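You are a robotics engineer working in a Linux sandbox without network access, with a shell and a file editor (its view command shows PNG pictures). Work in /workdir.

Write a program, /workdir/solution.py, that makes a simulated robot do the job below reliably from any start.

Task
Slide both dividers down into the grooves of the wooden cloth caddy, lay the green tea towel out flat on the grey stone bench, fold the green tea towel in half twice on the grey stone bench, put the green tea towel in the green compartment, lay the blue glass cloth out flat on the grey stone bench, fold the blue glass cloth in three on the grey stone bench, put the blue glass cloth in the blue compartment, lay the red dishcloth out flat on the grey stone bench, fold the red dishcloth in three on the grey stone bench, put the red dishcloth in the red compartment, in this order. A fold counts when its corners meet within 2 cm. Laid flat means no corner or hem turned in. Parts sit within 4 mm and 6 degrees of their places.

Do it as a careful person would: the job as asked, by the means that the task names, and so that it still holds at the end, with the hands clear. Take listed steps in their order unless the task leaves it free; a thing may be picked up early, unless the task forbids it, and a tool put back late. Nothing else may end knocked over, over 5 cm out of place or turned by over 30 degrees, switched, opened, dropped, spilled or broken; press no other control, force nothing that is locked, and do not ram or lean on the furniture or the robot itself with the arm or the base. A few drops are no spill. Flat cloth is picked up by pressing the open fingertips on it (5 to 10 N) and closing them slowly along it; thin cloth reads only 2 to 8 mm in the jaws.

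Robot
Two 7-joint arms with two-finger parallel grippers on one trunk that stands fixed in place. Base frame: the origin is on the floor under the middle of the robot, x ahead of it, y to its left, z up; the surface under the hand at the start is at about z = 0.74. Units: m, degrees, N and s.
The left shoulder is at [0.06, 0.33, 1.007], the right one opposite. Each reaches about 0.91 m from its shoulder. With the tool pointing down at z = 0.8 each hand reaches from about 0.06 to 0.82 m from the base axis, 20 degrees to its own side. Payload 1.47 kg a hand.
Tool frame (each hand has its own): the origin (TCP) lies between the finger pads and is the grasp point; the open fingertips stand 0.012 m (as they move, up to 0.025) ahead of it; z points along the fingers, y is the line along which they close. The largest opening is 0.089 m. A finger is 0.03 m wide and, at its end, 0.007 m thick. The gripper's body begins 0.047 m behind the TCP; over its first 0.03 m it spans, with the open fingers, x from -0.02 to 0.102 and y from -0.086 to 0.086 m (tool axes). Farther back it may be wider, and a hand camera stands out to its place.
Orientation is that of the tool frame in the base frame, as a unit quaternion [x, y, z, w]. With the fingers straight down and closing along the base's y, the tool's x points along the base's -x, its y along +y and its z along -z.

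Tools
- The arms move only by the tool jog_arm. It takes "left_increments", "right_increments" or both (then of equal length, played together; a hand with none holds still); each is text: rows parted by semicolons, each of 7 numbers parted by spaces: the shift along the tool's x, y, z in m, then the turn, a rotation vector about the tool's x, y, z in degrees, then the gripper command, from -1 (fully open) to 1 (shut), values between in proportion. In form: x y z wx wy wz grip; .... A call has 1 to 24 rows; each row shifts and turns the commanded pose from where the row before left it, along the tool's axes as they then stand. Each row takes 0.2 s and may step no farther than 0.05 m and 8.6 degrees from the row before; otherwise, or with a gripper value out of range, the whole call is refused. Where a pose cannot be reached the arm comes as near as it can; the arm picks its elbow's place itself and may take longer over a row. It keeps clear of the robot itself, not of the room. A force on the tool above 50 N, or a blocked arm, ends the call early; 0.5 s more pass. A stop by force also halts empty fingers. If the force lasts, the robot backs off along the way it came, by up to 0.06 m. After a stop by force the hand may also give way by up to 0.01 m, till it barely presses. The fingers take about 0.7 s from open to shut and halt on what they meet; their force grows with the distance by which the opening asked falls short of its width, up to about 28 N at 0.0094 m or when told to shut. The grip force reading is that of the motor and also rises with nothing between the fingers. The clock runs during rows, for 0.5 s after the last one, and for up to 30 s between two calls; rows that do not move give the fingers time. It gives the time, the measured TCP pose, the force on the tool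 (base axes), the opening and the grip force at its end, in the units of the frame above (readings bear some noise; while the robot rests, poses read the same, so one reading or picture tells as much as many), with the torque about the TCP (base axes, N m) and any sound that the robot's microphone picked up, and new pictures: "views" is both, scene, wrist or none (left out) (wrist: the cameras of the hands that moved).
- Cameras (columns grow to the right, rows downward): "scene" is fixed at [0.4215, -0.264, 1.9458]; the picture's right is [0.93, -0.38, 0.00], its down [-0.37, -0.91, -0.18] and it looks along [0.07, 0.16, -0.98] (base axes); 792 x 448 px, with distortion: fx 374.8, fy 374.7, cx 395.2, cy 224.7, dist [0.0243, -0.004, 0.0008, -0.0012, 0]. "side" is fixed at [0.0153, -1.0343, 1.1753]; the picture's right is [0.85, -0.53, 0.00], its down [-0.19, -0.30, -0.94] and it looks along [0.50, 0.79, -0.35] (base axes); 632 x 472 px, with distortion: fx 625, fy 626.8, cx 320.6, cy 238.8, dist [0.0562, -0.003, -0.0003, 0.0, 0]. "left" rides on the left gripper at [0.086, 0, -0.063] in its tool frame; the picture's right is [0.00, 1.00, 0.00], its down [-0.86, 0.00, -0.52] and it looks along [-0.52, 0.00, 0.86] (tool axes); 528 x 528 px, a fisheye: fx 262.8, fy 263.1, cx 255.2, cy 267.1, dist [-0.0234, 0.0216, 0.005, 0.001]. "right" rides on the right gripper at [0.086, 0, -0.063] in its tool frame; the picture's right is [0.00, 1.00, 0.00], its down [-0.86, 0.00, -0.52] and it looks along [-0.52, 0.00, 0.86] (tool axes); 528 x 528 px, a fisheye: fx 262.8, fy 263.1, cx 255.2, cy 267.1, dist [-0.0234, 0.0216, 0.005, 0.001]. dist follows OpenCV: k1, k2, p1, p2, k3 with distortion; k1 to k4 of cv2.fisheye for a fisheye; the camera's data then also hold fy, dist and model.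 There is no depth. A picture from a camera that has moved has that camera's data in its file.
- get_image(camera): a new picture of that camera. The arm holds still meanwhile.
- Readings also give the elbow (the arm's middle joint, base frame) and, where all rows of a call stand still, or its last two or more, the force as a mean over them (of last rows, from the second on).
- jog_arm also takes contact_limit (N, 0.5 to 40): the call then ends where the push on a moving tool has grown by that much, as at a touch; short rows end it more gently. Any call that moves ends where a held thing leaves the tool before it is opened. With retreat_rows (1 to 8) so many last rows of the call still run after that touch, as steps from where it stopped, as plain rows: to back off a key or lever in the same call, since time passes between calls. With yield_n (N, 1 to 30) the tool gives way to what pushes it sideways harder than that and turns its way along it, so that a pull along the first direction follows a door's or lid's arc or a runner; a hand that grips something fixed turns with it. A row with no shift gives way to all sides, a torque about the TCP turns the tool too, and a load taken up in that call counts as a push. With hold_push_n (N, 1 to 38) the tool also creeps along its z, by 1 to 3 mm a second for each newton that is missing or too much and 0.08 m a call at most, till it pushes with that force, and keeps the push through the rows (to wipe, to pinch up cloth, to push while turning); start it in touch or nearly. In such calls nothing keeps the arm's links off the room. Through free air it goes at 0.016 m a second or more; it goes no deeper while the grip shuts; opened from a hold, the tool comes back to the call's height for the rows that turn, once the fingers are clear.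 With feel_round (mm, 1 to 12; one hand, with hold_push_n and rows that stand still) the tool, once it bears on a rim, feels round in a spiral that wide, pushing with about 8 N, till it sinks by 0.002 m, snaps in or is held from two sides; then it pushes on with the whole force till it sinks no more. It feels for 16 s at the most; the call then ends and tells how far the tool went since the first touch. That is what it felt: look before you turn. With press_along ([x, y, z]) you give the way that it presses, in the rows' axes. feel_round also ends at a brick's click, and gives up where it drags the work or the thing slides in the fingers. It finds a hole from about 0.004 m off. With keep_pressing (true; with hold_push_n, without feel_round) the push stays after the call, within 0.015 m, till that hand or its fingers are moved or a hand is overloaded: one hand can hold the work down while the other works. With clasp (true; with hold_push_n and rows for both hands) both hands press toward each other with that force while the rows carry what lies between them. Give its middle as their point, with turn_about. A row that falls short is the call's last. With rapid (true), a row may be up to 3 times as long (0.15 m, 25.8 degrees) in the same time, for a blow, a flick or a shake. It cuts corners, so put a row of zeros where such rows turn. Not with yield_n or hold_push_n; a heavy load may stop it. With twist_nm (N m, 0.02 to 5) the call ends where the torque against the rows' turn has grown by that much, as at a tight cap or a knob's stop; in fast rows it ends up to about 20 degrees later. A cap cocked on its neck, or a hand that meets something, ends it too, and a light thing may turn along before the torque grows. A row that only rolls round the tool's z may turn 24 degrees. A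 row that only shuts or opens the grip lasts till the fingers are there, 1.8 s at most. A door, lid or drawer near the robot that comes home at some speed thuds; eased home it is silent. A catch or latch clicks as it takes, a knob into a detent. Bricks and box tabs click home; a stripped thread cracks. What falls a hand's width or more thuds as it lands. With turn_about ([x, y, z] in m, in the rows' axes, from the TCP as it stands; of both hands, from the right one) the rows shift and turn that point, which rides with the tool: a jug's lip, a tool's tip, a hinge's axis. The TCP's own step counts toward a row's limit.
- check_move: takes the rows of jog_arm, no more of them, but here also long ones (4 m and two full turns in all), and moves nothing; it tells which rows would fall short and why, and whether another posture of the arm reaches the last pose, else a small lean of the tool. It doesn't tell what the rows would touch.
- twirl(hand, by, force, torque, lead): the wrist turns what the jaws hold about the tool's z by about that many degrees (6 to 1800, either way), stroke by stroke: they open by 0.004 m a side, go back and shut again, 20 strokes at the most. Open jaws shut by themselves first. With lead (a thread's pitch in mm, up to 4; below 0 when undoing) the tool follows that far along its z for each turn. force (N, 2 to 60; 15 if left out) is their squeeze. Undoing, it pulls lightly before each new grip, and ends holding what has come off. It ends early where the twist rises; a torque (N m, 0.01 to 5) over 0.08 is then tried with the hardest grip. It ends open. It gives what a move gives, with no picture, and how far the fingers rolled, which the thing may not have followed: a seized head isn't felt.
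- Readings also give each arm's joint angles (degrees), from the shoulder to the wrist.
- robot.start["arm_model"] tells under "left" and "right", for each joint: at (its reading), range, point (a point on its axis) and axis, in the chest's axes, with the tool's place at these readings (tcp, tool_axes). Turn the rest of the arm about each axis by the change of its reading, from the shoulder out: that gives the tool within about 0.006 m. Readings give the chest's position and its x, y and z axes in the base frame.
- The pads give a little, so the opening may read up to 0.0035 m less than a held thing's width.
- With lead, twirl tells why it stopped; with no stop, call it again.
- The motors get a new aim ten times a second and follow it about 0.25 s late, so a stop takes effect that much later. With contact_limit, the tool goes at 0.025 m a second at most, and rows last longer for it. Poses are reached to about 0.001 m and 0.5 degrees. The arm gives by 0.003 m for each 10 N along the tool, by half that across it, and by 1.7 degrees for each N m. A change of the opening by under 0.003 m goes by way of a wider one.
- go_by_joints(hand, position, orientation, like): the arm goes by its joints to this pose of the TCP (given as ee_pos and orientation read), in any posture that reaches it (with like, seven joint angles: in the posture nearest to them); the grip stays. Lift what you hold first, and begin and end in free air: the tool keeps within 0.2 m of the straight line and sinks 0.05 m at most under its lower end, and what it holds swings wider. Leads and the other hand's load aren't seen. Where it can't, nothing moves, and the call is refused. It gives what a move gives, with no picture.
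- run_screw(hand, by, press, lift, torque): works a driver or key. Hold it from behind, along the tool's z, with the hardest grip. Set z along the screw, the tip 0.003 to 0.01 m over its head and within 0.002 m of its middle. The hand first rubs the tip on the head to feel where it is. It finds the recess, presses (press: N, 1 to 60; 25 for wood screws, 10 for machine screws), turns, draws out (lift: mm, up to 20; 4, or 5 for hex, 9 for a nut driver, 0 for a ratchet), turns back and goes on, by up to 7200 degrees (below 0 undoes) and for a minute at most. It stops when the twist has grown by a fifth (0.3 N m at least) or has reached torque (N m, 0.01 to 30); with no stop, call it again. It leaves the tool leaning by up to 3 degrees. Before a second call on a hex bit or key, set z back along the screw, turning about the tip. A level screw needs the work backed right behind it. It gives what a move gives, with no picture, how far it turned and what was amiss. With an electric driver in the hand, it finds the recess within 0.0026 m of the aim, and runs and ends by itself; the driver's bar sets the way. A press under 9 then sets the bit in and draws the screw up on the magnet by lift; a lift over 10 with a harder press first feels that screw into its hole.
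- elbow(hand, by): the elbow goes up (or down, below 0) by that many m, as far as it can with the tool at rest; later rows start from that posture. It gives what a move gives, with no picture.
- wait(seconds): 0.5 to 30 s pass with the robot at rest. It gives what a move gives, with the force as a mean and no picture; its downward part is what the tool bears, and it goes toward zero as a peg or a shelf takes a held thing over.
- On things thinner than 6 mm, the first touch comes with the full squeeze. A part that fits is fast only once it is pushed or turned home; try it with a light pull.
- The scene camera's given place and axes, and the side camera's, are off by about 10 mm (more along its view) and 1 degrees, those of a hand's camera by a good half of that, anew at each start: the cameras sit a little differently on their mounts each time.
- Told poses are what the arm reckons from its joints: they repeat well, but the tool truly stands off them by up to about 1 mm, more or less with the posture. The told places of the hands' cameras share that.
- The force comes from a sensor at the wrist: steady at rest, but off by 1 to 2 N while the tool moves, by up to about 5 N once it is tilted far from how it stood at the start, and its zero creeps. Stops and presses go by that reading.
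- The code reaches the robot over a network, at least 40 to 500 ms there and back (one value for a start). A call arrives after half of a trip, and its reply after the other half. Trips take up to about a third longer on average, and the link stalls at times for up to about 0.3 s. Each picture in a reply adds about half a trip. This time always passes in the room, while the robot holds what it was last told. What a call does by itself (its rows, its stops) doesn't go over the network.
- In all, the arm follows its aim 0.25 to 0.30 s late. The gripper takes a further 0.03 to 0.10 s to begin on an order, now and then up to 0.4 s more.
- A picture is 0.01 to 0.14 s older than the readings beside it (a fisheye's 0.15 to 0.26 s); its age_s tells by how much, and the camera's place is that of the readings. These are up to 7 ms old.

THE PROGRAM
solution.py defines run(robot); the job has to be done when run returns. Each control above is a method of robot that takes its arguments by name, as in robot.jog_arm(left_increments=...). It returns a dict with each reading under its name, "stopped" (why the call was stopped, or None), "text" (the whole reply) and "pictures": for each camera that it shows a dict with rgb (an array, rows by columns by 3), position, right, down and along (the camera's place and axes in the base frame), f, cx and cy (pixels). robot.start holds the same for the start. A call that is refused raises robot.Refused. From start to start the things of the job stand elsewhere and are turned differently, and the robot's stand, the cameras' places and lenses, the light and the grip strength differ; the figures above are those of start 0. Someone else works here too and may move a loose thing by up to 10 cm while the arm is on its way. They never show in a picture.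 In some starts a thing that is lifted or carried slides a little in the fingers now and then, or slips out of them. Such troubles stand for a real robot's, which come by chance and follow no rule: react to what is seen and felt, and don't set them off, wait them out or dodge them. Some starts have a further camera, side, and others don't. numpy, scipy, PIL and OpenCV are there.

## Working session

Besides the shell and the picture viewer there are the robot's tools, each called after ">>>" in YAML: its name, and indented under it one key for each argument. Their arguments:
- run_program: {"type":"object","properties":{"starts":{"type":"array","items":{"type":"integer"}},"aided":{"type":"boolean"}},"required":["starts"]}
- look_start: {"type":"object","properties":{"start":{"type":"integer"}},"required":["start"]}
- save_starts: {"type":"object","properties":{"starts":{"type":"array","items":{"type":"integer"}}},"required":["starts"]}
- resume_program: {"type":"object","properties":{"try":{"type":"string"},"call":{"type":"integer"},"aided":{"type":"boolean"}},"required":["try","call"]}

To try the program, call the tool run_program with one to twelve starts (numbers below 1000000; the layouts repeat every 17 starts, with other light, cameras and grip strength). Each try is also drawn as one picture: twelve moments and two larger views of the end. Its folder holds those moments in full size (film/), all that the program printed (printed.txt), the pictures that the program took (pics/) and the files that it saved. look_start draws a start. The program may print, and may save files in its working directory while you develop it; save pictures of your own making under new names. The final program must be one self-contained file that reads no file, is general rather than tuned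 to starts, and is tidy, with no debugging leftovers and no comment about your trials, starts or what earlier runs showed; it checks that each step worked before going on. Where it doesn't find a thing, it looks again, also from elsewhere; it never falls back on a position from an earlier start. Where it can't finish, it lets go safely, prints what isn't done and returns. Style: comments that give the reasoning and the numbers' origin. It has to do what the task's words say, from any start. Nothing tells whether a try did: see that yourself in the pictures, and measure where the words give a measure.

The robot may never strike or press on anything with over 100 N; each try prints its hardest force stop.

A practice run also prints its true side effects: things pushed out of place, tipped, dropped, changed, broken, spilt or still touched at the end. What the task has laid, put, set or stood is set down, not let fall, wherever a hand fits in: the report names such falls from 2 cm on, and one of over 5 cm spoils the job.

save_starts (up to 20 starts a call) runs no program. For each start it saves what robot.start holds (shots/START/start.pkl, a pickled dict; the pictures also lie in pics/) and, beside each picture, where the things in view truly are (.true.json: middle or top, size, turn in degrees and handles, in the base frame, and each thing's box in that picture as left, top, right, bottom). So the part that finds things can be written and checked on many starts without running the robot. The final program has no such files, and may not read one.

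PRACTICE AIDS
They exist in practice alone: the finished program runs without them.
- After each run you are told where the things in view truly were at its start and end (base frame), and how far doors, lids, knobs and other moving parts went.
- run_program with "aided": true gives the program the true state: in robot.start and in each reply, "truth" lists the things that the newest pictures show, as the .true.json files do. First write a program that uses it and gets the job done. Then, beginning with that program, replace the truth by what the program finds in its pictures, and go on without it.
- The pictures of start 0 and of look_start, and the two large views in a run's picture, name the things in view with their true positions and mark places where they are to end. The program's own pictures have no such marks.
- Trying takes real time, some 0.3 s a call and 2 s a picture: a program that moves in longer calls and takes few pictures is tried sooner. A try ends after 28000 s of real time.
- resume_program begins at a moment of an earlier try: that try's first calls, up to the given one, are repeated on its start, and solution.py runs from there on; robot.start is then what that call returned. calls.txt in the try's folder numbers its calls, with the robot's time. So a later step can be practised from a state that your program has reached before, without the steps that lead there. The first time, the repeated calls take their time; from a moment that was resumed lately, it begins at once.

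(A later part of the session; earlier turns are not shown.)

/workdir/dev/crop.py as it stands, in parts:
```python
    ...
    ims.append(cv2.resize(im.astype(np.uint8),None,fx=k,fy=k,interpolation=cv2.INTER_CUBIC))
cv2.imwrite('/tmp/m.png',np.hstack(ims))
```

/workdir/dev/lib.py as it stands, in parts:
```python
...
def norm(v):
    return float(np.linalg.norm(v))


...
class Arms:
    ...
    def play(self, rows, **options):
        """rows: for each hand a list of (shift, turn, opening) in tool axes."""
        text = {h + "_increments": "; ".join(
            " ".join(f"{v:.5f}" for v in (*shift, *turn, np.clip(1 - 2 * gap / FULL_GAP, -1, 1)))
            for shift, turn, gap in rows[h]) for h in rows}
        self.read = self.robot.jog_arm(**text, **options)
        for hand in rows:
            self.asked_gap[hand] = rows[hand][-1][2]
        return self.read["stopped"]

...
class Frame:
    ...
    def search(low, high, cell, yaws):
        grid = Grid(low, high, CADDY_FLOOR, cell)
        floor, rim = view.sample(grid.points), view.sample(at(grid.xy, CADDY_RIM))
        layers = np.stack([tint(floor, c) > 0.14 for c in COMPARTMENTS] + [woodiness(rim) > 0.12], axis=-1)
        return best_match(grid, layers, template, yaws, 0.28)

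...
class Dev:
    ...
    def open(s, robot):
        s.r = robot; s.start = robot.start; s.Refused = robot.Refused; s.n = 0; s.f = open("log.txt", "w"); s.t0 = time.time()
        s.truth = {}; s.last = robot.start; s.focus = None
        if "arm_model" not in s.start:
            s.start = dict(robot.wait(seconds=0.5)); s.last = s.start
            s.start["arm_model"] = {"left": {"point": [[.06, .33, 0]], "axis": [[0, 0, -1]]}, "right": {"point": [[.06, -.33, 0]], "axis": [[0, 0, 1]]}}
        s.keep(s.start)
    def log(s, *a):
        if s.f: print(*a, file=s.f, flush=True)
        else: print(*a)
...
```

View /tmp/m1.png

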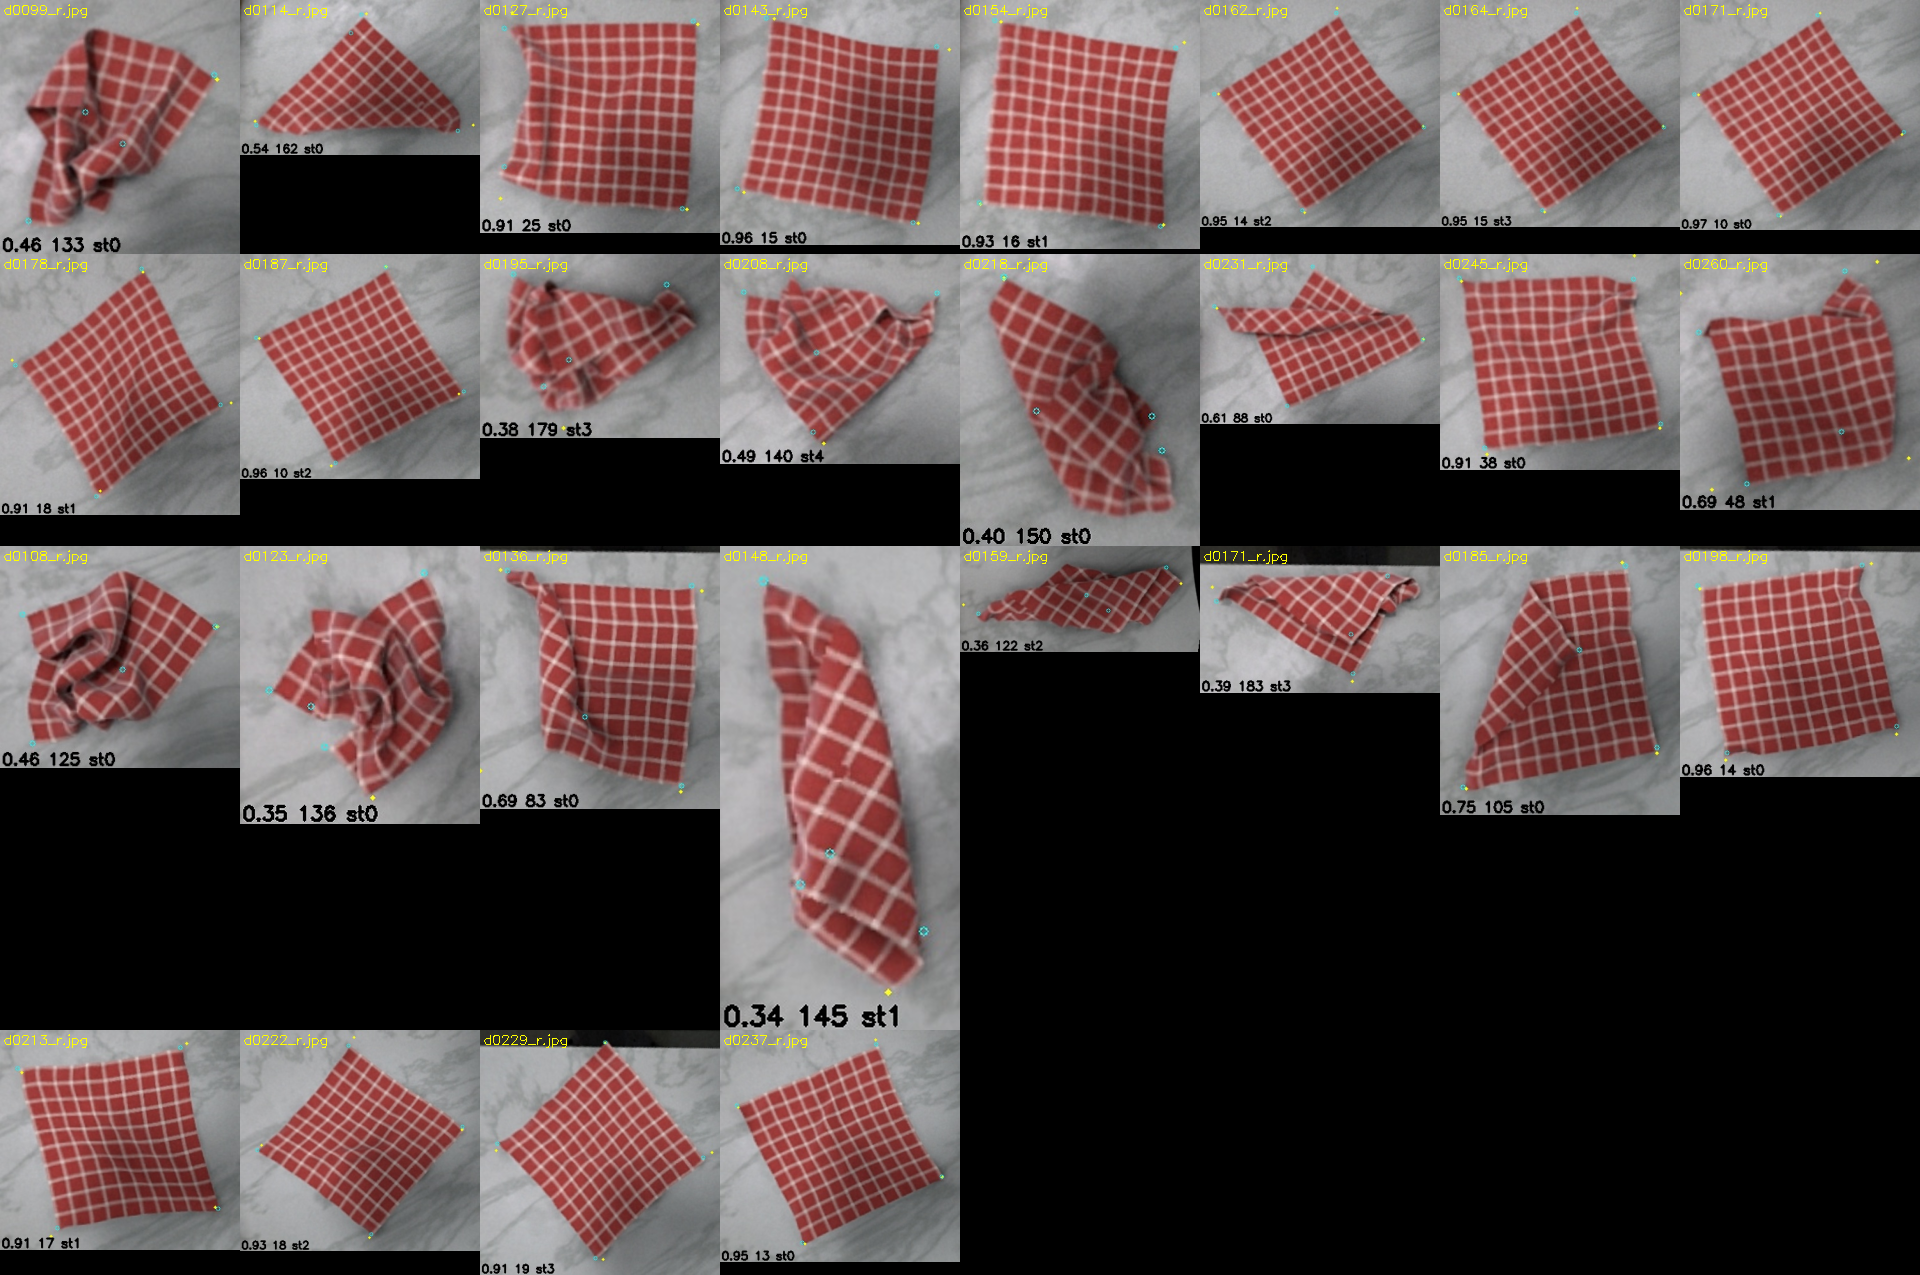

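View /tmp/m2.png

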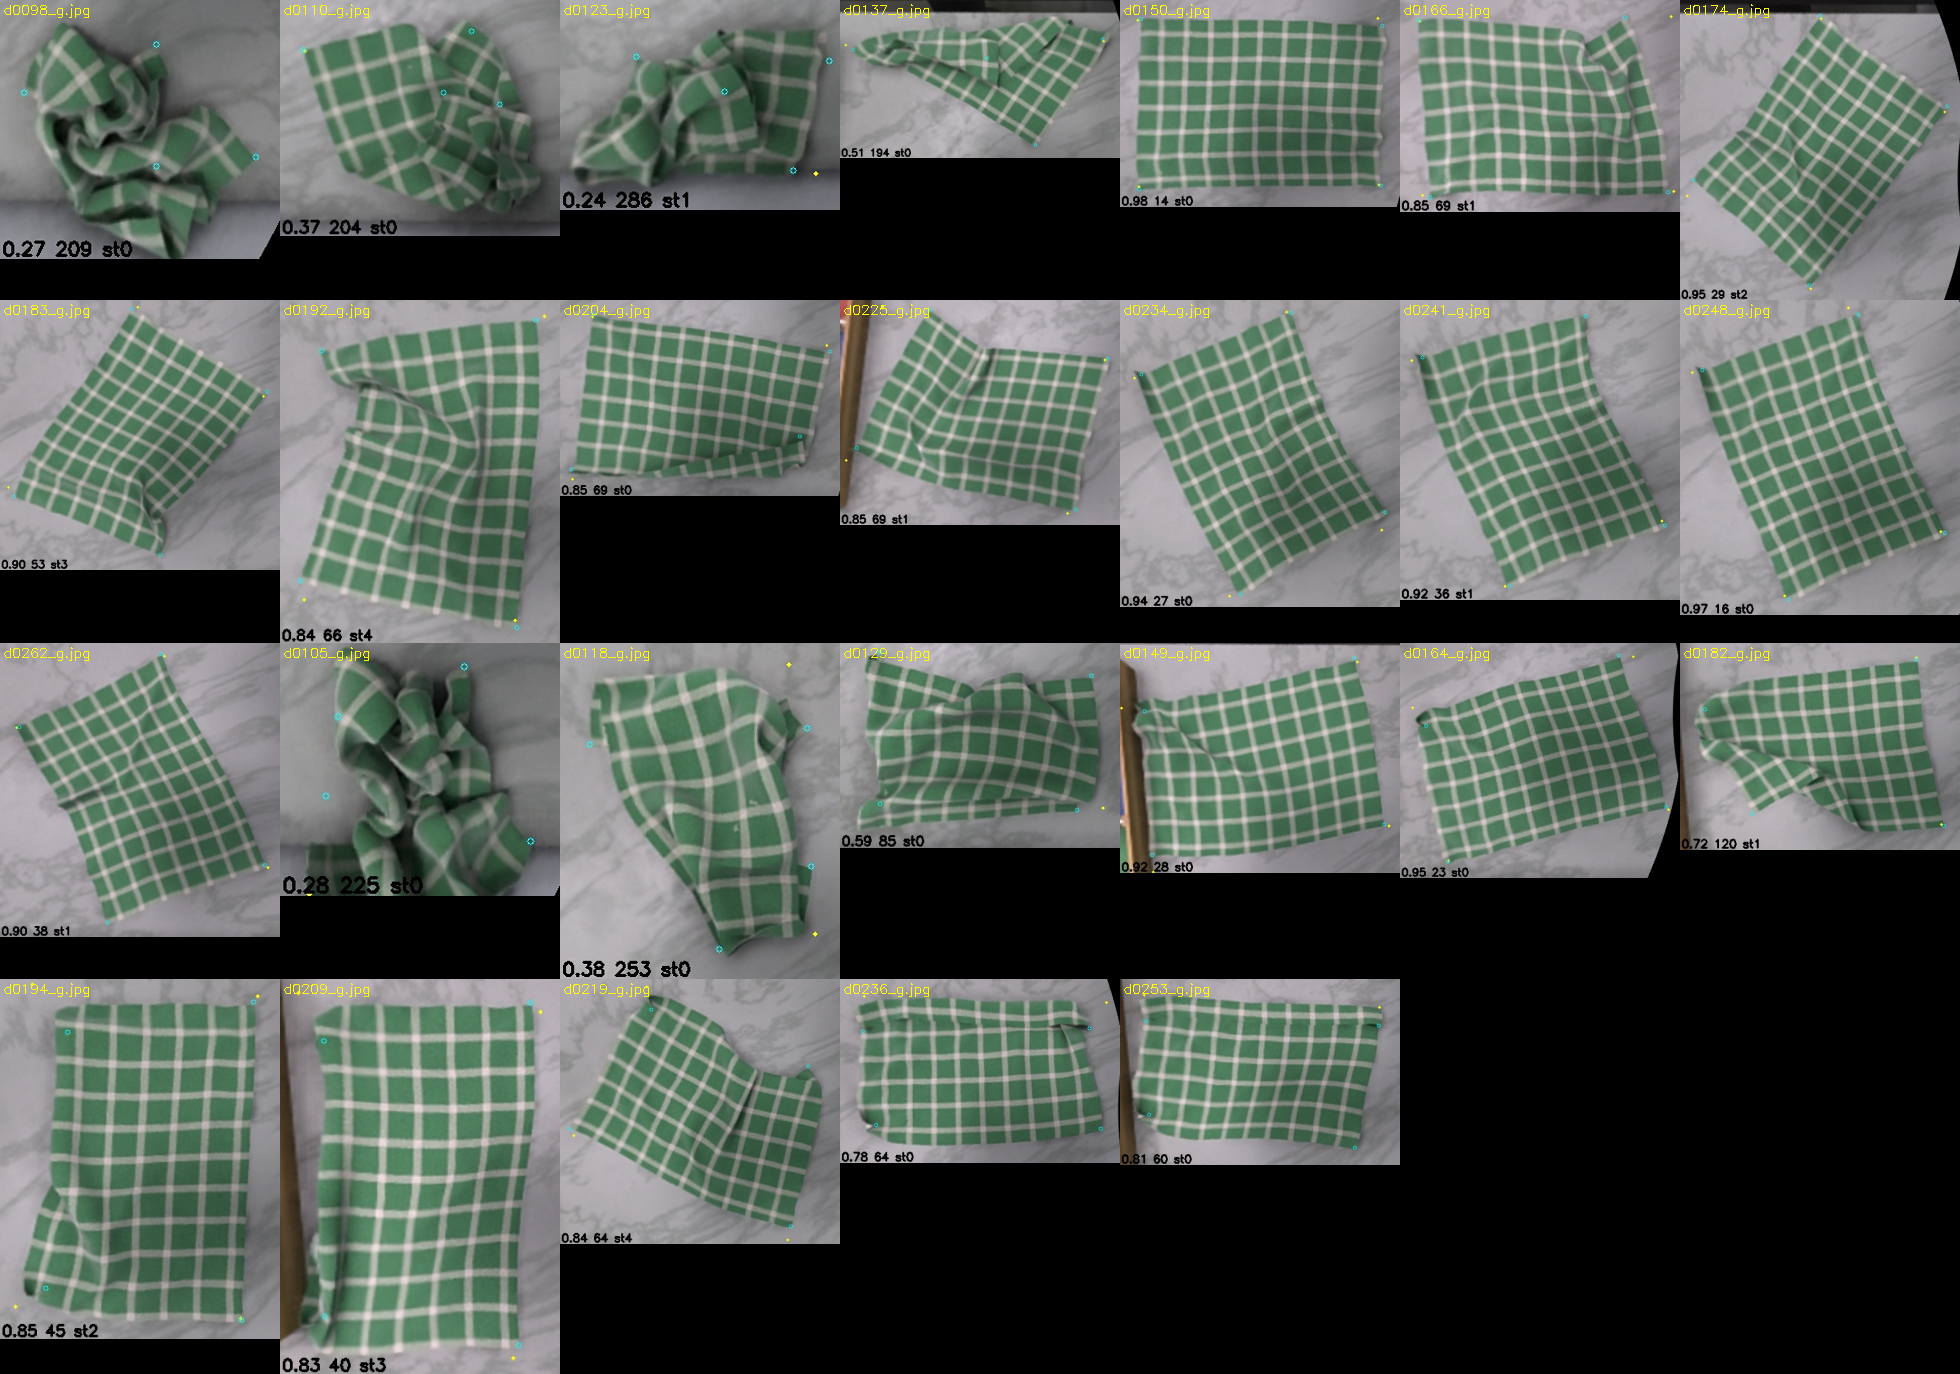

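```bash
cd /workdir/dev; cat > mont2.py <<'E'
"""same-scale montage: mont2.py RUN starts... (one row block per start)"""
import sys,glob,cv2,numpy as np
S=0.5; W=1900; rows=[]
for st in sys.argv[2:]:
    row=[]; x=0
    for f in sorted(glob.glob(f'/workdir/runs/{sys.argv[1]}_start{st}/d*.jpg')):
        im=cv2.resize(cv2.imread(f),None,fx=S,fy=S,interpolation=cv2.INTER_AREA); cv2.putText(im,(st+':' if not row else '')+f.split('/')[-1][2:5],(2,10),0,0.38,(0,255,255),1)
        if x+im.shape[1]>W: rows.append(row); row=[]; x=0
        row.append(im); x+=im.shape[1]+2
    if row: rows.append(row)
out=[]
for row in rows:
    r=np.zeros((max(i.shape[0] for i in row)+2,W+2,3),np.uint8); x=0
    for i in row: r[:i.shape[0],x:x+i.shape[1]]=i; x+=i.shape[1]+2
    out.append(r)
cv2.imwrite('/tmp/m.png',np.vstack(out))
E
python3 mont2.py 026 67 68 69 70 72 62
```

```text
(no output)
```

View /tmp/m.png

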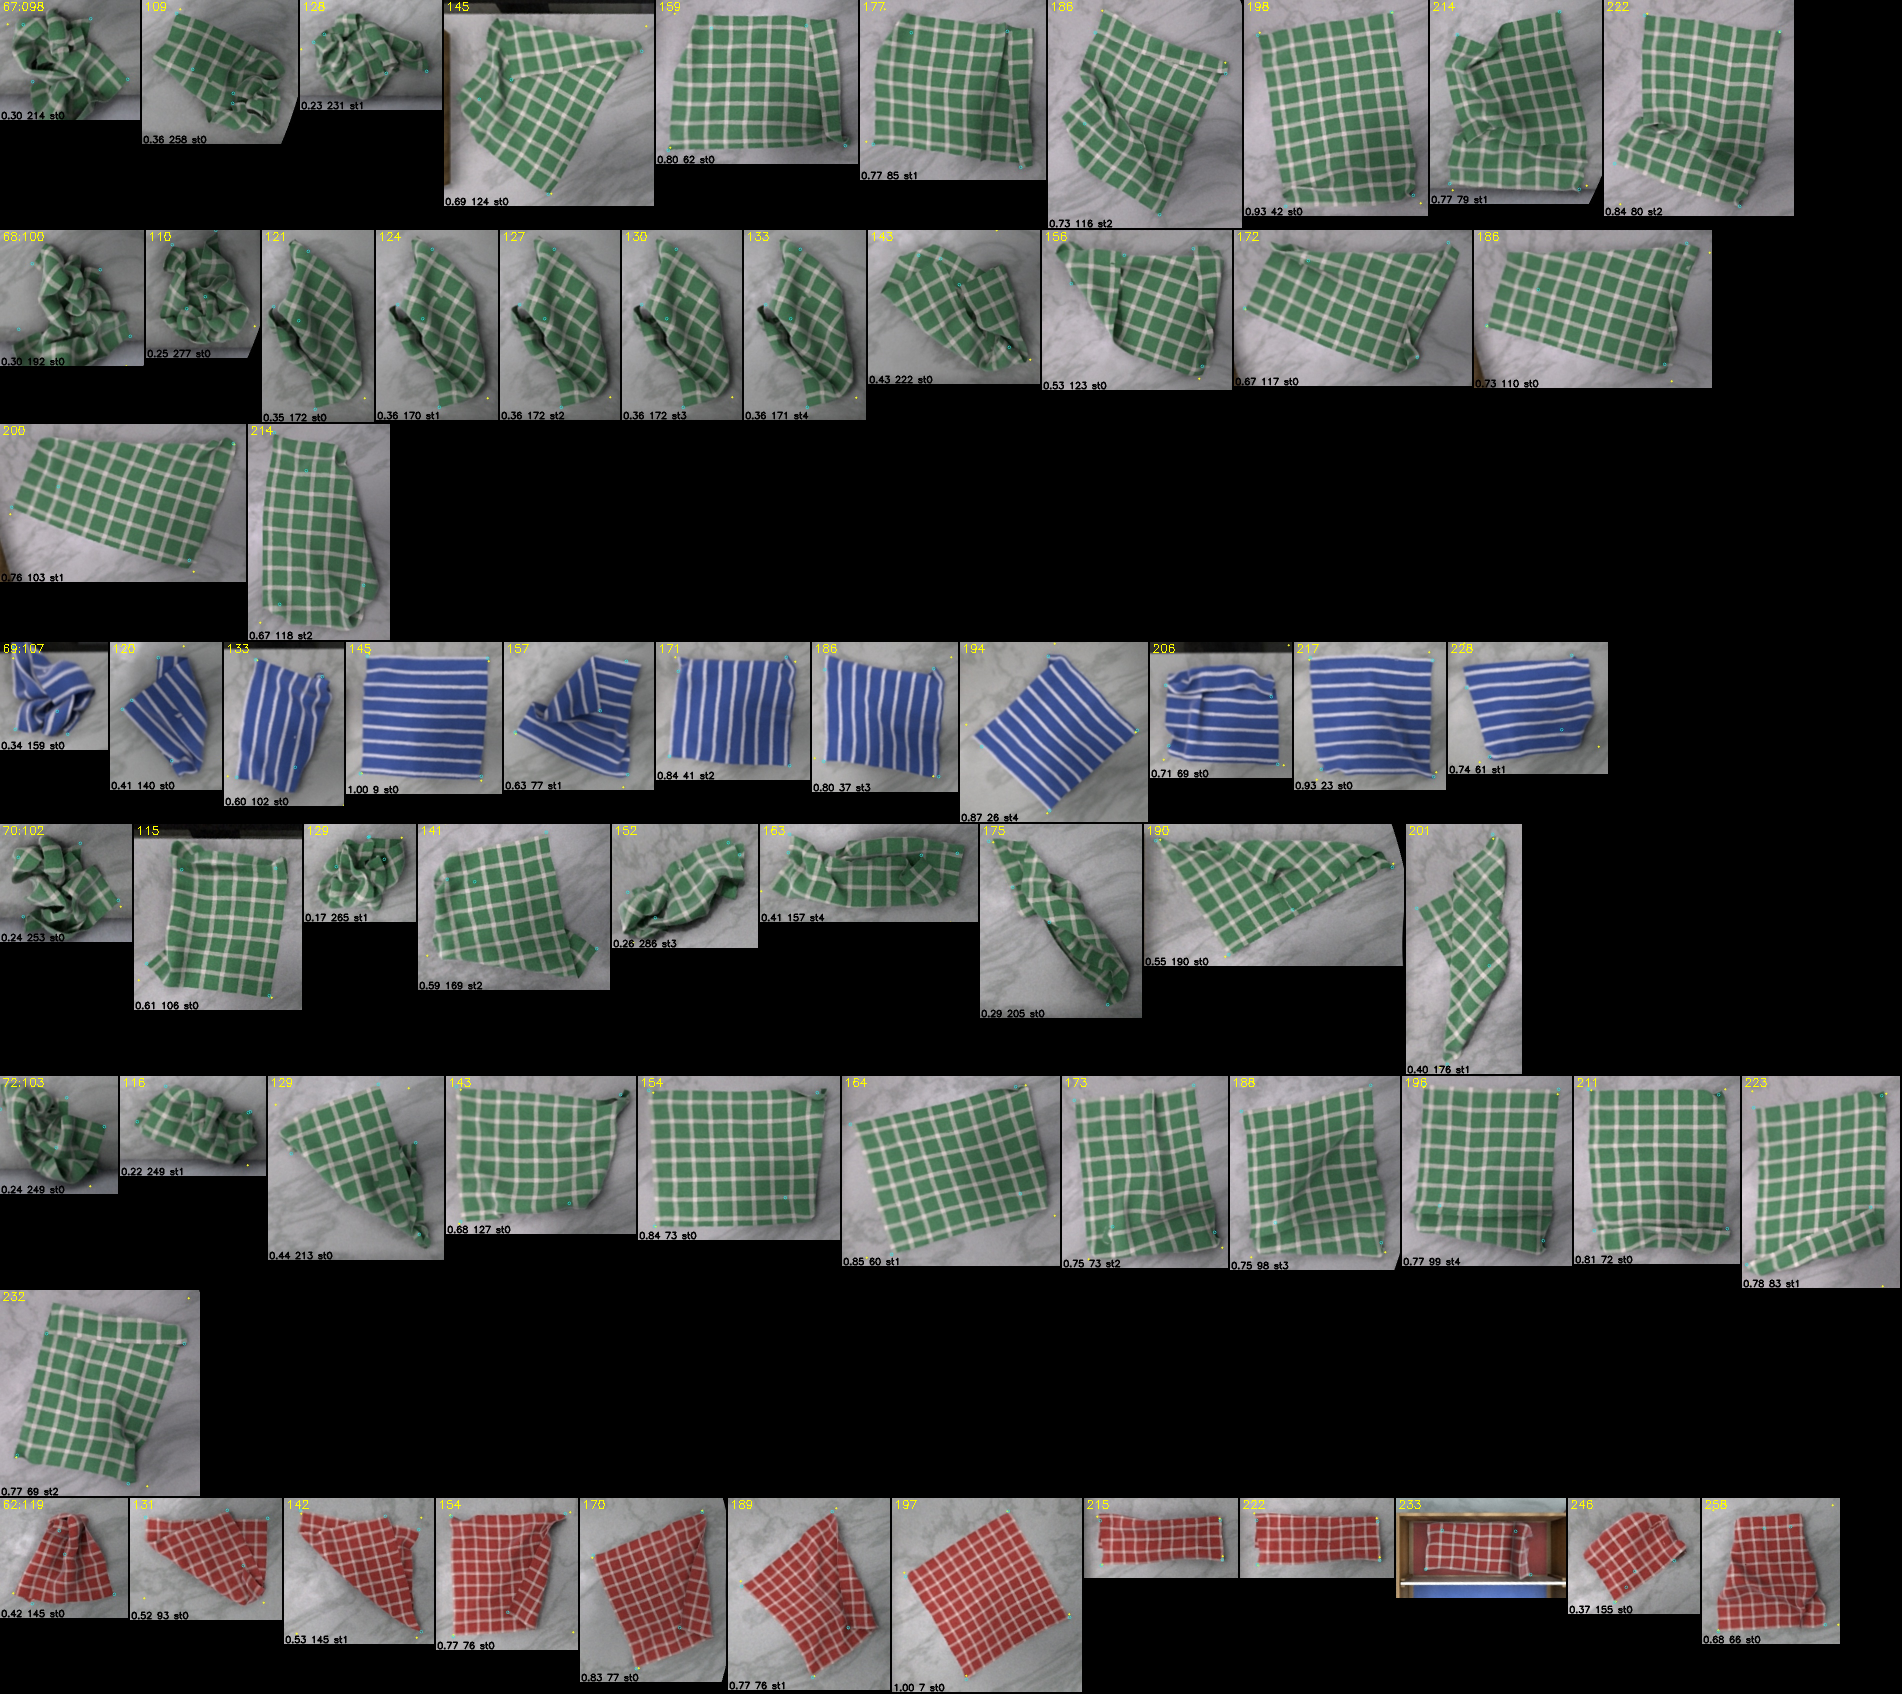

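```bash
cd /workdir/dev; cat > two.py <<'E'
import sys,glob,re,numpy as np
for d in sorted(sum((glob.glob(f'/workdir/runs/{r}_start*') for r in sys.argv[1:]),[])):
    cur=None
    for l in open(d+'/log.txt'):
        if 'TRUE' in l:
            C=np.array(eval(re.search(r'TRUE (\[\[.*?\]\])',l)[1])); op=float(re.search(r'open ([\d.]+)',l)[1])
        elif l.startswith('TWO'):
            P=[np.array(eval(a)) for a in re.findall(r'array\((\[.*?\])\)',l)]; tr=re.findall(r'float64\(([\d.]+)\)',l)
            D=[np.linalg.norm(C[:,:2]-p,axis=1) for p in P]; k=[x.argmin() for x in D]
            cur=f"{d[-2:]} {n} {col} {op:.2f} d{[round(1000*x.min()) for x in D]} c{k[0]}{k[1]} tr{','.join(tr)} {'FLIP' if 'over True' in l else ''}"
        elif cur and l.startswith('PINCH'): cur+=' g'+','.join(re.findall(r'=([-\d.]+)',l))
        elif cur and l.startswith('SPAN'): cur+=' '+l.split()[1]
        elif cur and l.startswith('TROUBLE'): cur+=' T'
        elif re.match(r'STATE \d',l):
            n,col=l.split()[1],l.split()[2][0]
            if cur: print(cur,'->',op); cur=None
E
python3 two.py 026; grep -h "STATE [0-9]" ../runs/026_start63/log.txt | cut -c1-24 | tr '\n' ' '
```

```text
62 131 r 0.50 d[3, 1] c30 tr0.75,0.87  g1.9,2.9 0.18 -> 0.54
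62 142 r 0.54 d[4, 4] c23 tr0.95,0.74  g2.9,1.9 0.203 -> 0.76
62 246 r 0.35 d[41, 2] c03 tr0.42,0.75  g3.2,2.6 0.129 -> 0.67
63 110 g 0.36 d[13, 2] c32 tr0.47,0.7  g1.2,2.4 T -> 0.24
63 123 g 0.24 d[35, 4] c02 tr0.83,0.17  g3.2,3.6 0.386 -> 0.51
63 137 g 0.51 d[8, 5] c12 tr0.73,0.95  g1.6,2.8 0.336 -> 0.96
63 192 g 0.83 d[6, 1] c03 tr0.86,0.85 FLIP g2.4,2.8 0.336 -> 0.84
65 105 g 0.21 d[8, 68] c01 tr0.82,0.73  g3.6,2.4 0.135 -> 0.37
65 118 g 0.37 d[10, 60] c21 tr0.57,0.63  g2.7,2.7 0.284 -> 0.57
65 129 g 0.57 d[1, 19] c30 tr0.85,0.87  g0.0,2.4 g2.4 0.308 -> 0.9
65 182 g 0.71 d[2, 2] c23 tr0.86,0.85  g2.4,2.4 0.214 -> 0.83
65 219 g 0.84 d[3, 10] c21 tr0.8,0.78 FLIP g2.4,0.0 g2.4 0.339 -> 0.77
66 108 r 0.46 d[1, 2] c31 tr0.83,0.67  g1.5,2.5 T T -> 0.35
66 123 r 0.35 d[2, 1] c32 tr0.79,0.7  g2.5,2.5 0.191 -> 0.69
66 136 r 0.69 d[2, 6] c32 tr0.77,0.97  g1.1,2.9 0.193 -> 0.33
66 148 r 0.33 d[25, 1] c32 tr0.06,0.9  g10.1,8.7 0.241 -> 0.36
66 159 r 0.36 d[66, 7] c12 tr0.26,0.98 FLIP g7.2,2.5 0.231 -> 0.38
66 171 r 0.38 d[2, 7] c32 tr0.77,0.93  g0.0,2.9 g5.1 0.171 -> 0.75
66 185 r 0.75 d[4, 5] c30 tr0.76,0.8  g2.1,2.5 0.177 -> 0.94
67 109 g 0.33 d[114, 2] c03 tr0.32,0.86  g1.3,0.0 g2.4 T -> 0.24
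67 128 g 0.24 d[6, 80] c13 tr0.87,0.04  g2.4,4.0 0.286 -> 0.68
67 145 g 0.68 d[12, 4] c12 tr0.97,0.62  g9.9,2.4 0.332 -> 0.8
67 186 g 0.71 d[21, 47] c10 tr0.69,0.87 FLIP g13.1,2.4 0.241 -> 0.91
68 121 g 0.34 d[3, 45] c31 tr0.87,0.93  T -> 0.34
68 124 g 0.34 d[1, 45] c31 tr0.89,0.96  T -> 0.34
68 127 g 0.34 d[1, 44] c31 tr0.88,0.97 FLIP T -> 0.34
68 130 g 0.34 d[1, 44] c31 tr0.88,0.96  T -> 0.34
68 143 g 0.41 d[97, 105] c03 tr0.68,0.61  g2.1,2.7 0.318 -> 0.52
68 156 g 0.52 d[17, 71] c03 tr0.32,0.64  g2.7,2.1 0.379 -> 0.65
68 172 g 0.65 d[18, 76] c03 tr0.81,0.69  g9.3,2.7 0.327 -> 0.72
68 186 g 0.72 d[28, 97] c03 tr0.83,0.57  g2.7,2.4 0.351 -> 0.76
68 200 g 0.76 d[104, 3] c32 tr0.42,0.76  g3.6,2.4 0.088 -> 0.66
69 120 b 0.40 d[1, 5] c32 tr0.61,0.87  g2.0,2.3 0.089 -> 0.59
69 133 b 0.59 d[6, 4] c21 tr0.94,0.92  g2.3,2.3 0.2 -> 0.98
69 157 b 0.62 d[10, 31] c32 tr0.66,0.92  g2.0,3.2 0.191 -> 0.81
69 194 b 0.85 d[4, 31] c12 tr0.91,0.93 FLIP g2.3,2.3 0.163 -> 0.67
69 206 b 0.67 d[2, 17] c03 tr0.86,0.82  g2.9,1.6 0.185 -> 0.91
70 102 g 0.23 d[6, 22] c01 tr0.44,0.59  g3.6,12.0 0.185 -> 0.57
70 115 g 0.57 d[2, 27] c30 tr0.82,0.8  g0.0,3.2 g1.6 T -> 0.17
70 129 g 0.17 d[52, 102] c22 tr0.49,0.87  g3.2,2.9 0.254 -> 0.58
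70 141 g 0.58 d[1, 8] c30 tr0.77,0.84 FLIP g2.0,2.3 T -> 0.24
70 152 g 0.24 d[91, 69] c21 tr0.43,0.67  g4.0,10.8 0.267 -> 0.4
70 175 g 0.31 d[74, 9] c20 tr0.5,0.98  g2.3,2.9 0.393 -> 0.57
70 190 g 0.57 d[9, 7] c10 tr0.64,0.99  g1.6,2.3 0.259 -> 0.42
71 99 r 0.44 d[4, 2] c31 tr0.71,0.7  g2.0,2.8 0.251 -> 0.53
71 114 r 0.53 d[4, 5] c21 tr0.7,0.88  g2.5,2.5 0.19 -> 0.88
71 195 r 0.36 d[2, 2] c02 tr0.47,0.59  g3.1,2.8 0.158 -> 0.49
71 218 r 0.38 d[61, 1] c02 tr0.73,0.76  g3.6,2.8 0.249 -> 0.62
71 231 r 0.62 d[4, 4] c32 tr0.61,0.89  g0.0,2.5 g2.0 0.209 -> 0.89
72 103 g 0.23 d[4, 51] c31 tr0.78,0.52  g2.4,2.4 T -> 0.23
72 129 g 0.45 d[29, 6] c30 tr0.95,0.84  g5.2,2.4 0.3 -> 0.69
72 143 g 0.69 d[15, 8] c30 tr0.97,0.7  g3.2,2.7 0.314 -> 0.82
72 196 g 0.77 d[7, 8] c01 tr0.83,0.65 FLIP g2.4,0.0 g2.4 0.22 -> 0.78
STATE 98 green t477 fill STATE 110 green t589 fil STATE 123 green t769 fil STATE 137 green t960 fil STATE 150 green t1104 fi STATE 166 green t1229 fi STATE 174 green t1277 fi STATE 183 green t1321 fi STATE 192 green t1382 fi STATE 204 green t1467 fi STATE 225 green t1564 fi STATE 234 green t1603 fi STATE 241 green t1639 fi STATE 248 green t1674 fi STATE 262 green t1763 fi 
```

```bash
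cd /workdir/runs; for s in 61 62 63 64 65 66 67 68 69 70 71 72; do d=026_start$s; echo $s $(stat -c %y $d/p0000_left.pkl | cut -c12-19) $(stat -c %y $d/log.txt | cut -c12-19) $(stat -c %y $d/film.png | cut -c12-19) $(grep -oE "real [0-9]+/[0-9]+" $d/log.txt | tail -1); done; cd ../dev; for s in 63 72; do grep -E -B4 -A3 "STOP stopped.*(force|blocked)" ../runs/026_start$s/log.txt | cut -c1-210 | sed -E 's/ T \[[^]]*\]//; s/_increments//g' | grep -v '!' | head -24; done; grep -E -A2 "STOP stopped.*(force|blocked)" ../runs/026_start68/log.txt | cut -c1-260 | head -3
```

```text
61 15:42:20 15:53:06 00:00:00 real 2/646
62 15:43:35 16:12:49 00:00:00 real 1/1754
63 15:43:32 16:12:55 00:00:00 real 1/1763
64 15:42:25 15:54:12 00:00:00 real 2/707
65 15:43:35 16:13:08 00:00:00 real 2/1772
66 15:43:20 16:11:42 00:00:00 real 1/1701
67 15:42:23 16:10:48 00:00:00 real 1/1705
68 15:42:20 16:10:58 00:00:00 real 1/1718
69 15:42:25 16:11:03 00:00:00 real 1/1718
70 15:43:33 16:12:40 00:00:00 real 1/1746
71 15:43:29 16:12:48 00:00:00 real 1/1759
72 15:42:26 16:11:38 00:00:00 real 1/1752
depth 0.0045 0.0258 off [ 0.0007 -0.0006] yaw err -0.01 tilt torque -0.05
#41 jog_arm {'right': 10, 'hold_push_n': 2} real 7/143 sim 78.5
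      r [0.5054, -0.326, 0.7973] F [0.2, 0.2, -0.8] gap 0.0048 26.6 elb [ 0.17 -0.34  1.28] [-14  12  15 134  -6  35 -78]
depth 0.0045 0.0317 off [-0.0007  0.0002] yaw err -0.01 tilt torque -0.04
#42 jog_arm {'right': 1, 'contact_limit': 6} real 3/146 sim 80.3 STOP stopped in row 1 (right hand): the force on the tool changed by as much as was asked; the commanded pose now lies on the row's li
      r [0.506, -0.3258, 0.7833] F [-0.2, 0.0, 0.1] gap 0.0048 26.9 elb [ 0.18 -0.35  1.28] [-14  14  14 134  -6  32 -78]
depth end 0.04569999999999996
#43 jog_arm {'right': 1} real 2/148 sim 81.5
--
depth 0.0045 0.0213 off [ 0.0006 -0.0005] yaw err 0.45 tilt torque -0.02
#64 jog_arm {'right': 10, 'hold_push_n': 2} real 6/219 sim 120.9
      r [0.3871, -0.3105, 0.8024] F [-0.4, 0.2, -0.6] gap 0.0052 26.5 elb [ 0.07 -0.32  1.3 ] [-10  -8  14 158   4  30 -82]
depth 0.0045 0.0266 off [-0.0009  0.0003] yaw err -0.03 tilt torque -0.01
#65 jog_arm {'right': 1, 'contact_limit': 6} real 4/223 sim 122.9 STOP stopped in row 1 (right hand): the force on the tool changed by as much as was asked; the commanded pose now lies on the row's l
      r [0.3872, -0.3102, 0.7843] F [-1.2, -0.3, 1.2] gap 0.0052 26.2 elb [ 0.09 -0.32  1.3 ] [-10  -5  14 158   4  26 -82]
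depth end 0.04469999999999996
#66 jog_arm {'right': 1} real 2/224 sim 124.1
--
PINCH 8 l 40 p1 3.2/28 =3.2 r 40 p21 3.6/20 =3.6
#127 jog_arm {'left': 14, 'right': 14} real 39/847 sim 306.4
      l [0.7157, 0.1587, 1.025] F [-0.5, 0.0, -0.4] gap 0.0032 27.6 elb [0.25 0.35 1.24] [-15  31  36  78  -7  58 -27]
      r [0.7139, 0.0367, 1.0231] F [-0.5, 0.4, 0.1] gap 0.0036 18.9 elb [ 0.27 -0.23  1.2 ] [ 23  40   7  59   6  57 -14]
#128 jog_arm {'left': 4, 'right': 4, 'contact_limit': 3} real 42/890 sim 313.2 STOP stopped in row 4 (right hand): the force on the tool changed by as much as was asked; the commanded pose
      l [0.7184, 0.2908, 1.0315] F [-0.3, -2.1, -0.4] gap 0.0032 28.1 elb [0.25 0.36 1.23] [-18  32  31  70 -16  71 -41]
depth 0.0045 0.0214 off [-0.0005 -0.0005] yaw err 0.02 tilt torque -0.07
#64 jog_arm {'right': 10, 'hold_push_n': 2} real 8/255 sim 127.4
      r [0.4269, -0.1957, 0.8032] F [-0.2, -0.1, -0.3] gap 0.0048 26.6 elb [ 0.12 -0.31  1.3 ] [ -4   3  24 145  -2  32 117]
depth 0.0045 0.0258 off [0.0003 0.0011] yaw err 0.19 tilt torque 0.01
#65 jog_arm {'right': 1, 'contact_limit': 6} real 4/258 sim 129.4 STOP stopped in row 1 (right hand): the force on the tool changed by as much as was asked; the commanded pose now lies on the row's l
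      r [0.427, -0.1953, 0.7836] F [0.1, 0.1, -0.1] gap 0.0048 26.1 elb [ 0.14 -0.32  1.29] [ -4   6  24 145  -6  29 119]
depth end 0.045399999999999996
#66 jog_arm {'right': 1} real 2/261 sim 130.9
--
PINCH 8 l 40 p21 5.2/19 =5.2 r 40 p30 2.4/28 =2.4
#134 jog_arm {'left': 20, 'right': 20} real 30/973 sim 338.0
      l [0.7106, 0.3466, 1.0246] F [-0.1, -0.3, 0.0] gap 0.0048 18.6 elb [0.24 0.37 1.24] [-18  29  23  73 -10  70 -49]
      r [0.7056, 0.0637, 1.0237] F [-0.3, 0.0, 0.0] gap 0.0024 28.1 elb [ 0.29 -0.25  1.18] [ 11  45  38  59 -32  58 -22]
#135 jog_arm {'left': 4, 'right': 4, 'contact_limit': 3} real 8/981 sim 339.9 STOP stopped in row 2 (left hand): the force on the tool changed by as much as was asked; the commanded pose n
      l [0.7104, 0.3578, 1.0267] F [-0.4, -0.5, -0.4] gap 0.0048 18.3 elb [0.24 0.37 1.24] [-19  29  22  74 -10  69 -50]
      r [0.7069, 0.0523, 1.0258] F [0.2, 0.9, 0.3] gap 0.0024 28.0 elb [ 0.29 -0.25  1.18] [ 11  46  38  56 -30  61 -24]
SPAN 0.3
--
PINCH 8 l 40 p10 3.2/28 =3.2 r 40 p0 2.7/25 =2.7
#147 jog_arm {'left': 17, 'right': 17} real 20/1103 sim 377.7
      l [0.7124, 0.347, 1.0282] F [-0.3, -0.4, -0.4] gap 0.0032 28.0 elb [0.25 0.3  1.24] [ 19  30 -30  72  18  71 -64]
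      r [0.7057, 0.0662, 1.0268] F [-0.7, 0.2, 0.1] gap 0.0027 24.1 elb [ 0.27 -0.23  1.19] [ 23  42  15  58 -12  56  -8]
#148 jog_arm {'left': 4, 'right': 4, 'contact_limit': 3} real 11/1114 sim 379.9 STOP stopped in row 2 (left hand): the force on the tool changed by as much as was asked; the commanded pose
      l [0.7122, 0.3663, 1.0287] F [-0.5, -2.0, -0.3] gap 0.0032 27.9 elb [0.25 0.3  1.24] [ 17  30 -30  72  18  71 -66]
#42 jog_arm {'right_increments': 1, 'contact_limit': 6} real 4/157 sim 72.3 STOP stopped in row 1 (right hand): the force on the tool changed by as much as was asked; the commanded pose now lies on the row's line, as far along as the tool got
      r [0.557, -0.2325, 0.7837] F [0.3, 0.4, -0.1] T [0.01, -0.04, -0.01] gap 0.0048 18.9 elb [ 0.22 -0.32  1.25] [ -2  24  14 120  -9  38   1]
depth end 0.04530000000000001
```

```bash
cd /workdir/dev; for s in 61 64; do echo == $s; grep -E "ONE|PINCH|TROUBLE|TRUE" ../runs/026_start$s/log.txt | uniq | cut -c1-150 | head -12; done; grep -E "^#" ../runs/026_start63/log.txt | sed -n '1p;18p;45p;72p;84p;97,150p' | sed -E "s/_increments//g; s/'//g; s/\{hand.*\}//" | cut -c1-90 | awk '{printf "%s | ", $0} END {print ""}' | sed -E 's/jog_arm //g; s/left/L/g; s/right/R/g; s/hold_push_n/hp/g; s/ sim [0-9.]+//g'
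```

```text
== 61
      TRUE [[0.466, 0.343, 0.741], [0.529, 0.261, 0.753], [0.413, 0.277, 0.741], [0.43, 0.446, 0.742]] open 0.33 top 0.794 {'centre': [0.476, 0.328, 0
ONE right [0.4127 0.273 ] 0.54
PINCH 8 r 40 p10 5.9/8 =2.7
      TRUE [[0.363, 0.333, 0.741], [0.393, 0.284, 0.762], [0.251, 0.199, 0.741], [0.341, 0.277, 0.762]] open 0.26 top 0.796 {'centre': [0.308, 0.288, 
ONE right [0.384  0.2875] 0.67
PINCH 8 r 40 p1 9.7/27 =9.7
      TRUE [[0.629, 0.327, 0.753], [0.699, 0.239, 0.741], [0.798, 0.291, 0.764], [0.687, 0.476, 0.741]] open 0.25 top 0.833 {'centre': [0.708, 0.344, 
ONE left [0.6869 0.4756] 0.72
PINCH 8 l 40 p1 1.1/28 =1.1
TROUBLE the cloth has left the fingers
      TRUE [[0.323, 0.002, 0.741], [0.4, 0.107, 0.741], [0.332, 0.048, 0.75], [0.268, 0.003, 0.741]] open 0.27 top 0.808 {'centre': [0.349, 0.077, 0.7
TROUBLE the cloth was not found
== 64
      TRUE [[0.592, 0.348, 0.741], [0.635, 0.253, 0.741], [0.452, 0.327, 0.749], [0.577, 0.445, 0.741]] open 0.41 top 0.794 {'centre': [0.576, 0.32, 0
ONE right [0.453 0.325] 0.82
PINCH 8 r 40 p30 3.1/24 =3.1
      TRUE [[0.732, 0.35, 0.751], [0.791, 0.249, 0.741], [0.854, 0.267, 0.748], [0.861, 0.455, 0.741]] open 0.22 top 0.81 {'centre': [0.828, 0.322, 0.
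ONE left [0.7399 0.3535] 0.71
PINCH 8 l 40 p1 3.7/5 =2.4
      TRUE [[0.774, 0.513, 0.764], [0.656, 0.307, 0.748], [0.524, 0.176, 0.741], [0.503, 0.354, 0.743]] open 0.57 top 0.773 {'centre': [0.665, 0.346, 
ONE right [0.5287 0.1807] 0.71
PINCH 8 r 40 p10 2.4/10 =2.4
      TRUE [[0.412, -1.0, 0.741], [0.391, -0.985, 0.741], [0.583, -0.952, 0.743], [0.467, -0.886, 0.761]] open 0.34 top 0.782 {'centre': [0.443, -0.93
TROUBLE the cloth was not found
      TRUE [[0.412, -1.0, 0.741], [0.391, -0.985, 0.741], [0.583, -0.952, 0.743], [0.467, -0.886, 0.761]] open 0.34 top 0.782 {'centre': [0.443, -0.93
#1 go_by_joints  real 7/7 | #18 get_image {camera: L} real 2/62 | #45 {R: 4} real 2/152 | #72 get_image {camera: L} real 1/240 | #84 {L: 18, R: 18} real 7/357 | #97 {L: 13, R: 13} real 6/475 | #98 get_image {camera: L} real 2/477 | #99 {R: 1} real 3/481 | #100 {L: 17} real 8/489 | #101 {L: 4, hp: 8} real 6/496 | #102 {L: 11, hp: 8} real 17/512 | #103 {L: 18} real 22/535 | #104 {L: 24} real 28/563 | #105 {L: 1} real 9/572 | #106 {L: 3} real 6/578 | #107 {L: 8, R: 8} real 4/582 | #108 get_image {camera: L} real 2/584 | #109 {L: 4, R: 4} real 3/587 | #110 get_image {camera: L} real 2/589 | #111 {L: 14, R: 14} real 9/599 | #112 {L: 4, R: 4, hp: 8} real 7/605 | #113 {L: 11, R: 11, hp: 8} real 32/637 | #114 {L: 2, hp: 3} real 9/646 | #115 {L: 13, R: 13} real 27/674 | #116 {L: 1} real 8/682 | #117 {R: 11} real 15/697 | #118 {R: 13, hp: 4} real 48/745 | #119 {R: 3} real 7/752 | #120 {L: 22, R: 22} real 9/761 | #121 get_image {camera: L} real 2/764 | #122 {L: 4, R: 4} real 3/767 | #123 get_image {camera: L} real 2/768 | #124 {L: 20, R: 20} real 11/779 | #125 {L: 4, R: 4, hp: 8} real 8/788 | #126 {L: 11, R: 11, hp: 8} real 20/808 | #127 {L: 14, R: 14} real 39/847 | #128 {L: 4, R: 4, contact_limit: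 3} real 42/890 STOP stopped in r | #129 {L: 4, R: 4} real 9/899 | #130 {L: 23, R: 23} real 27/926 | #131 {L: 13, R: 13, hp: 4} real 15/941 | #132 {L: 3, R: 3} real 4/945 | #133 {L: 17, R: 17} real 6/951 | #134 go_by_joints  real 3/954 | #135 get_image {camera: L} real 1/956 | #136 {L: 1, R: 1} real 3/959 | #137 get_image {camera: L} real 1/960 | #138 {L: 16, R: 16} real 8/968 | #139 {L: 4, R: 4, hp: 8} real 6/974 | #140 {L: 11, R: 11, hp: 8} real 31/1005 | #141 {L: 2, hp: 3} real 6/1011 | #142 {L: 11, R: 11} real 15/1026 | #143 {L: 2, R: 2, contact_limit: 3} real 7/1033 STOP stopped in r | #144 {L: 3, R: 3} real 5/1039 | #145 {L: 19, R: 19} real 28/1067 | #146 {L: 13, R: 13, hp: 4} real 19/1086 | #147 {L: 3, R: 3} real 6/1092 | #148 {L: 19, R: 19} real 7/1099 | #149 go_by_joints  real 2/1102 | #150 get_image {camera: L} real 2/1103 | 
```

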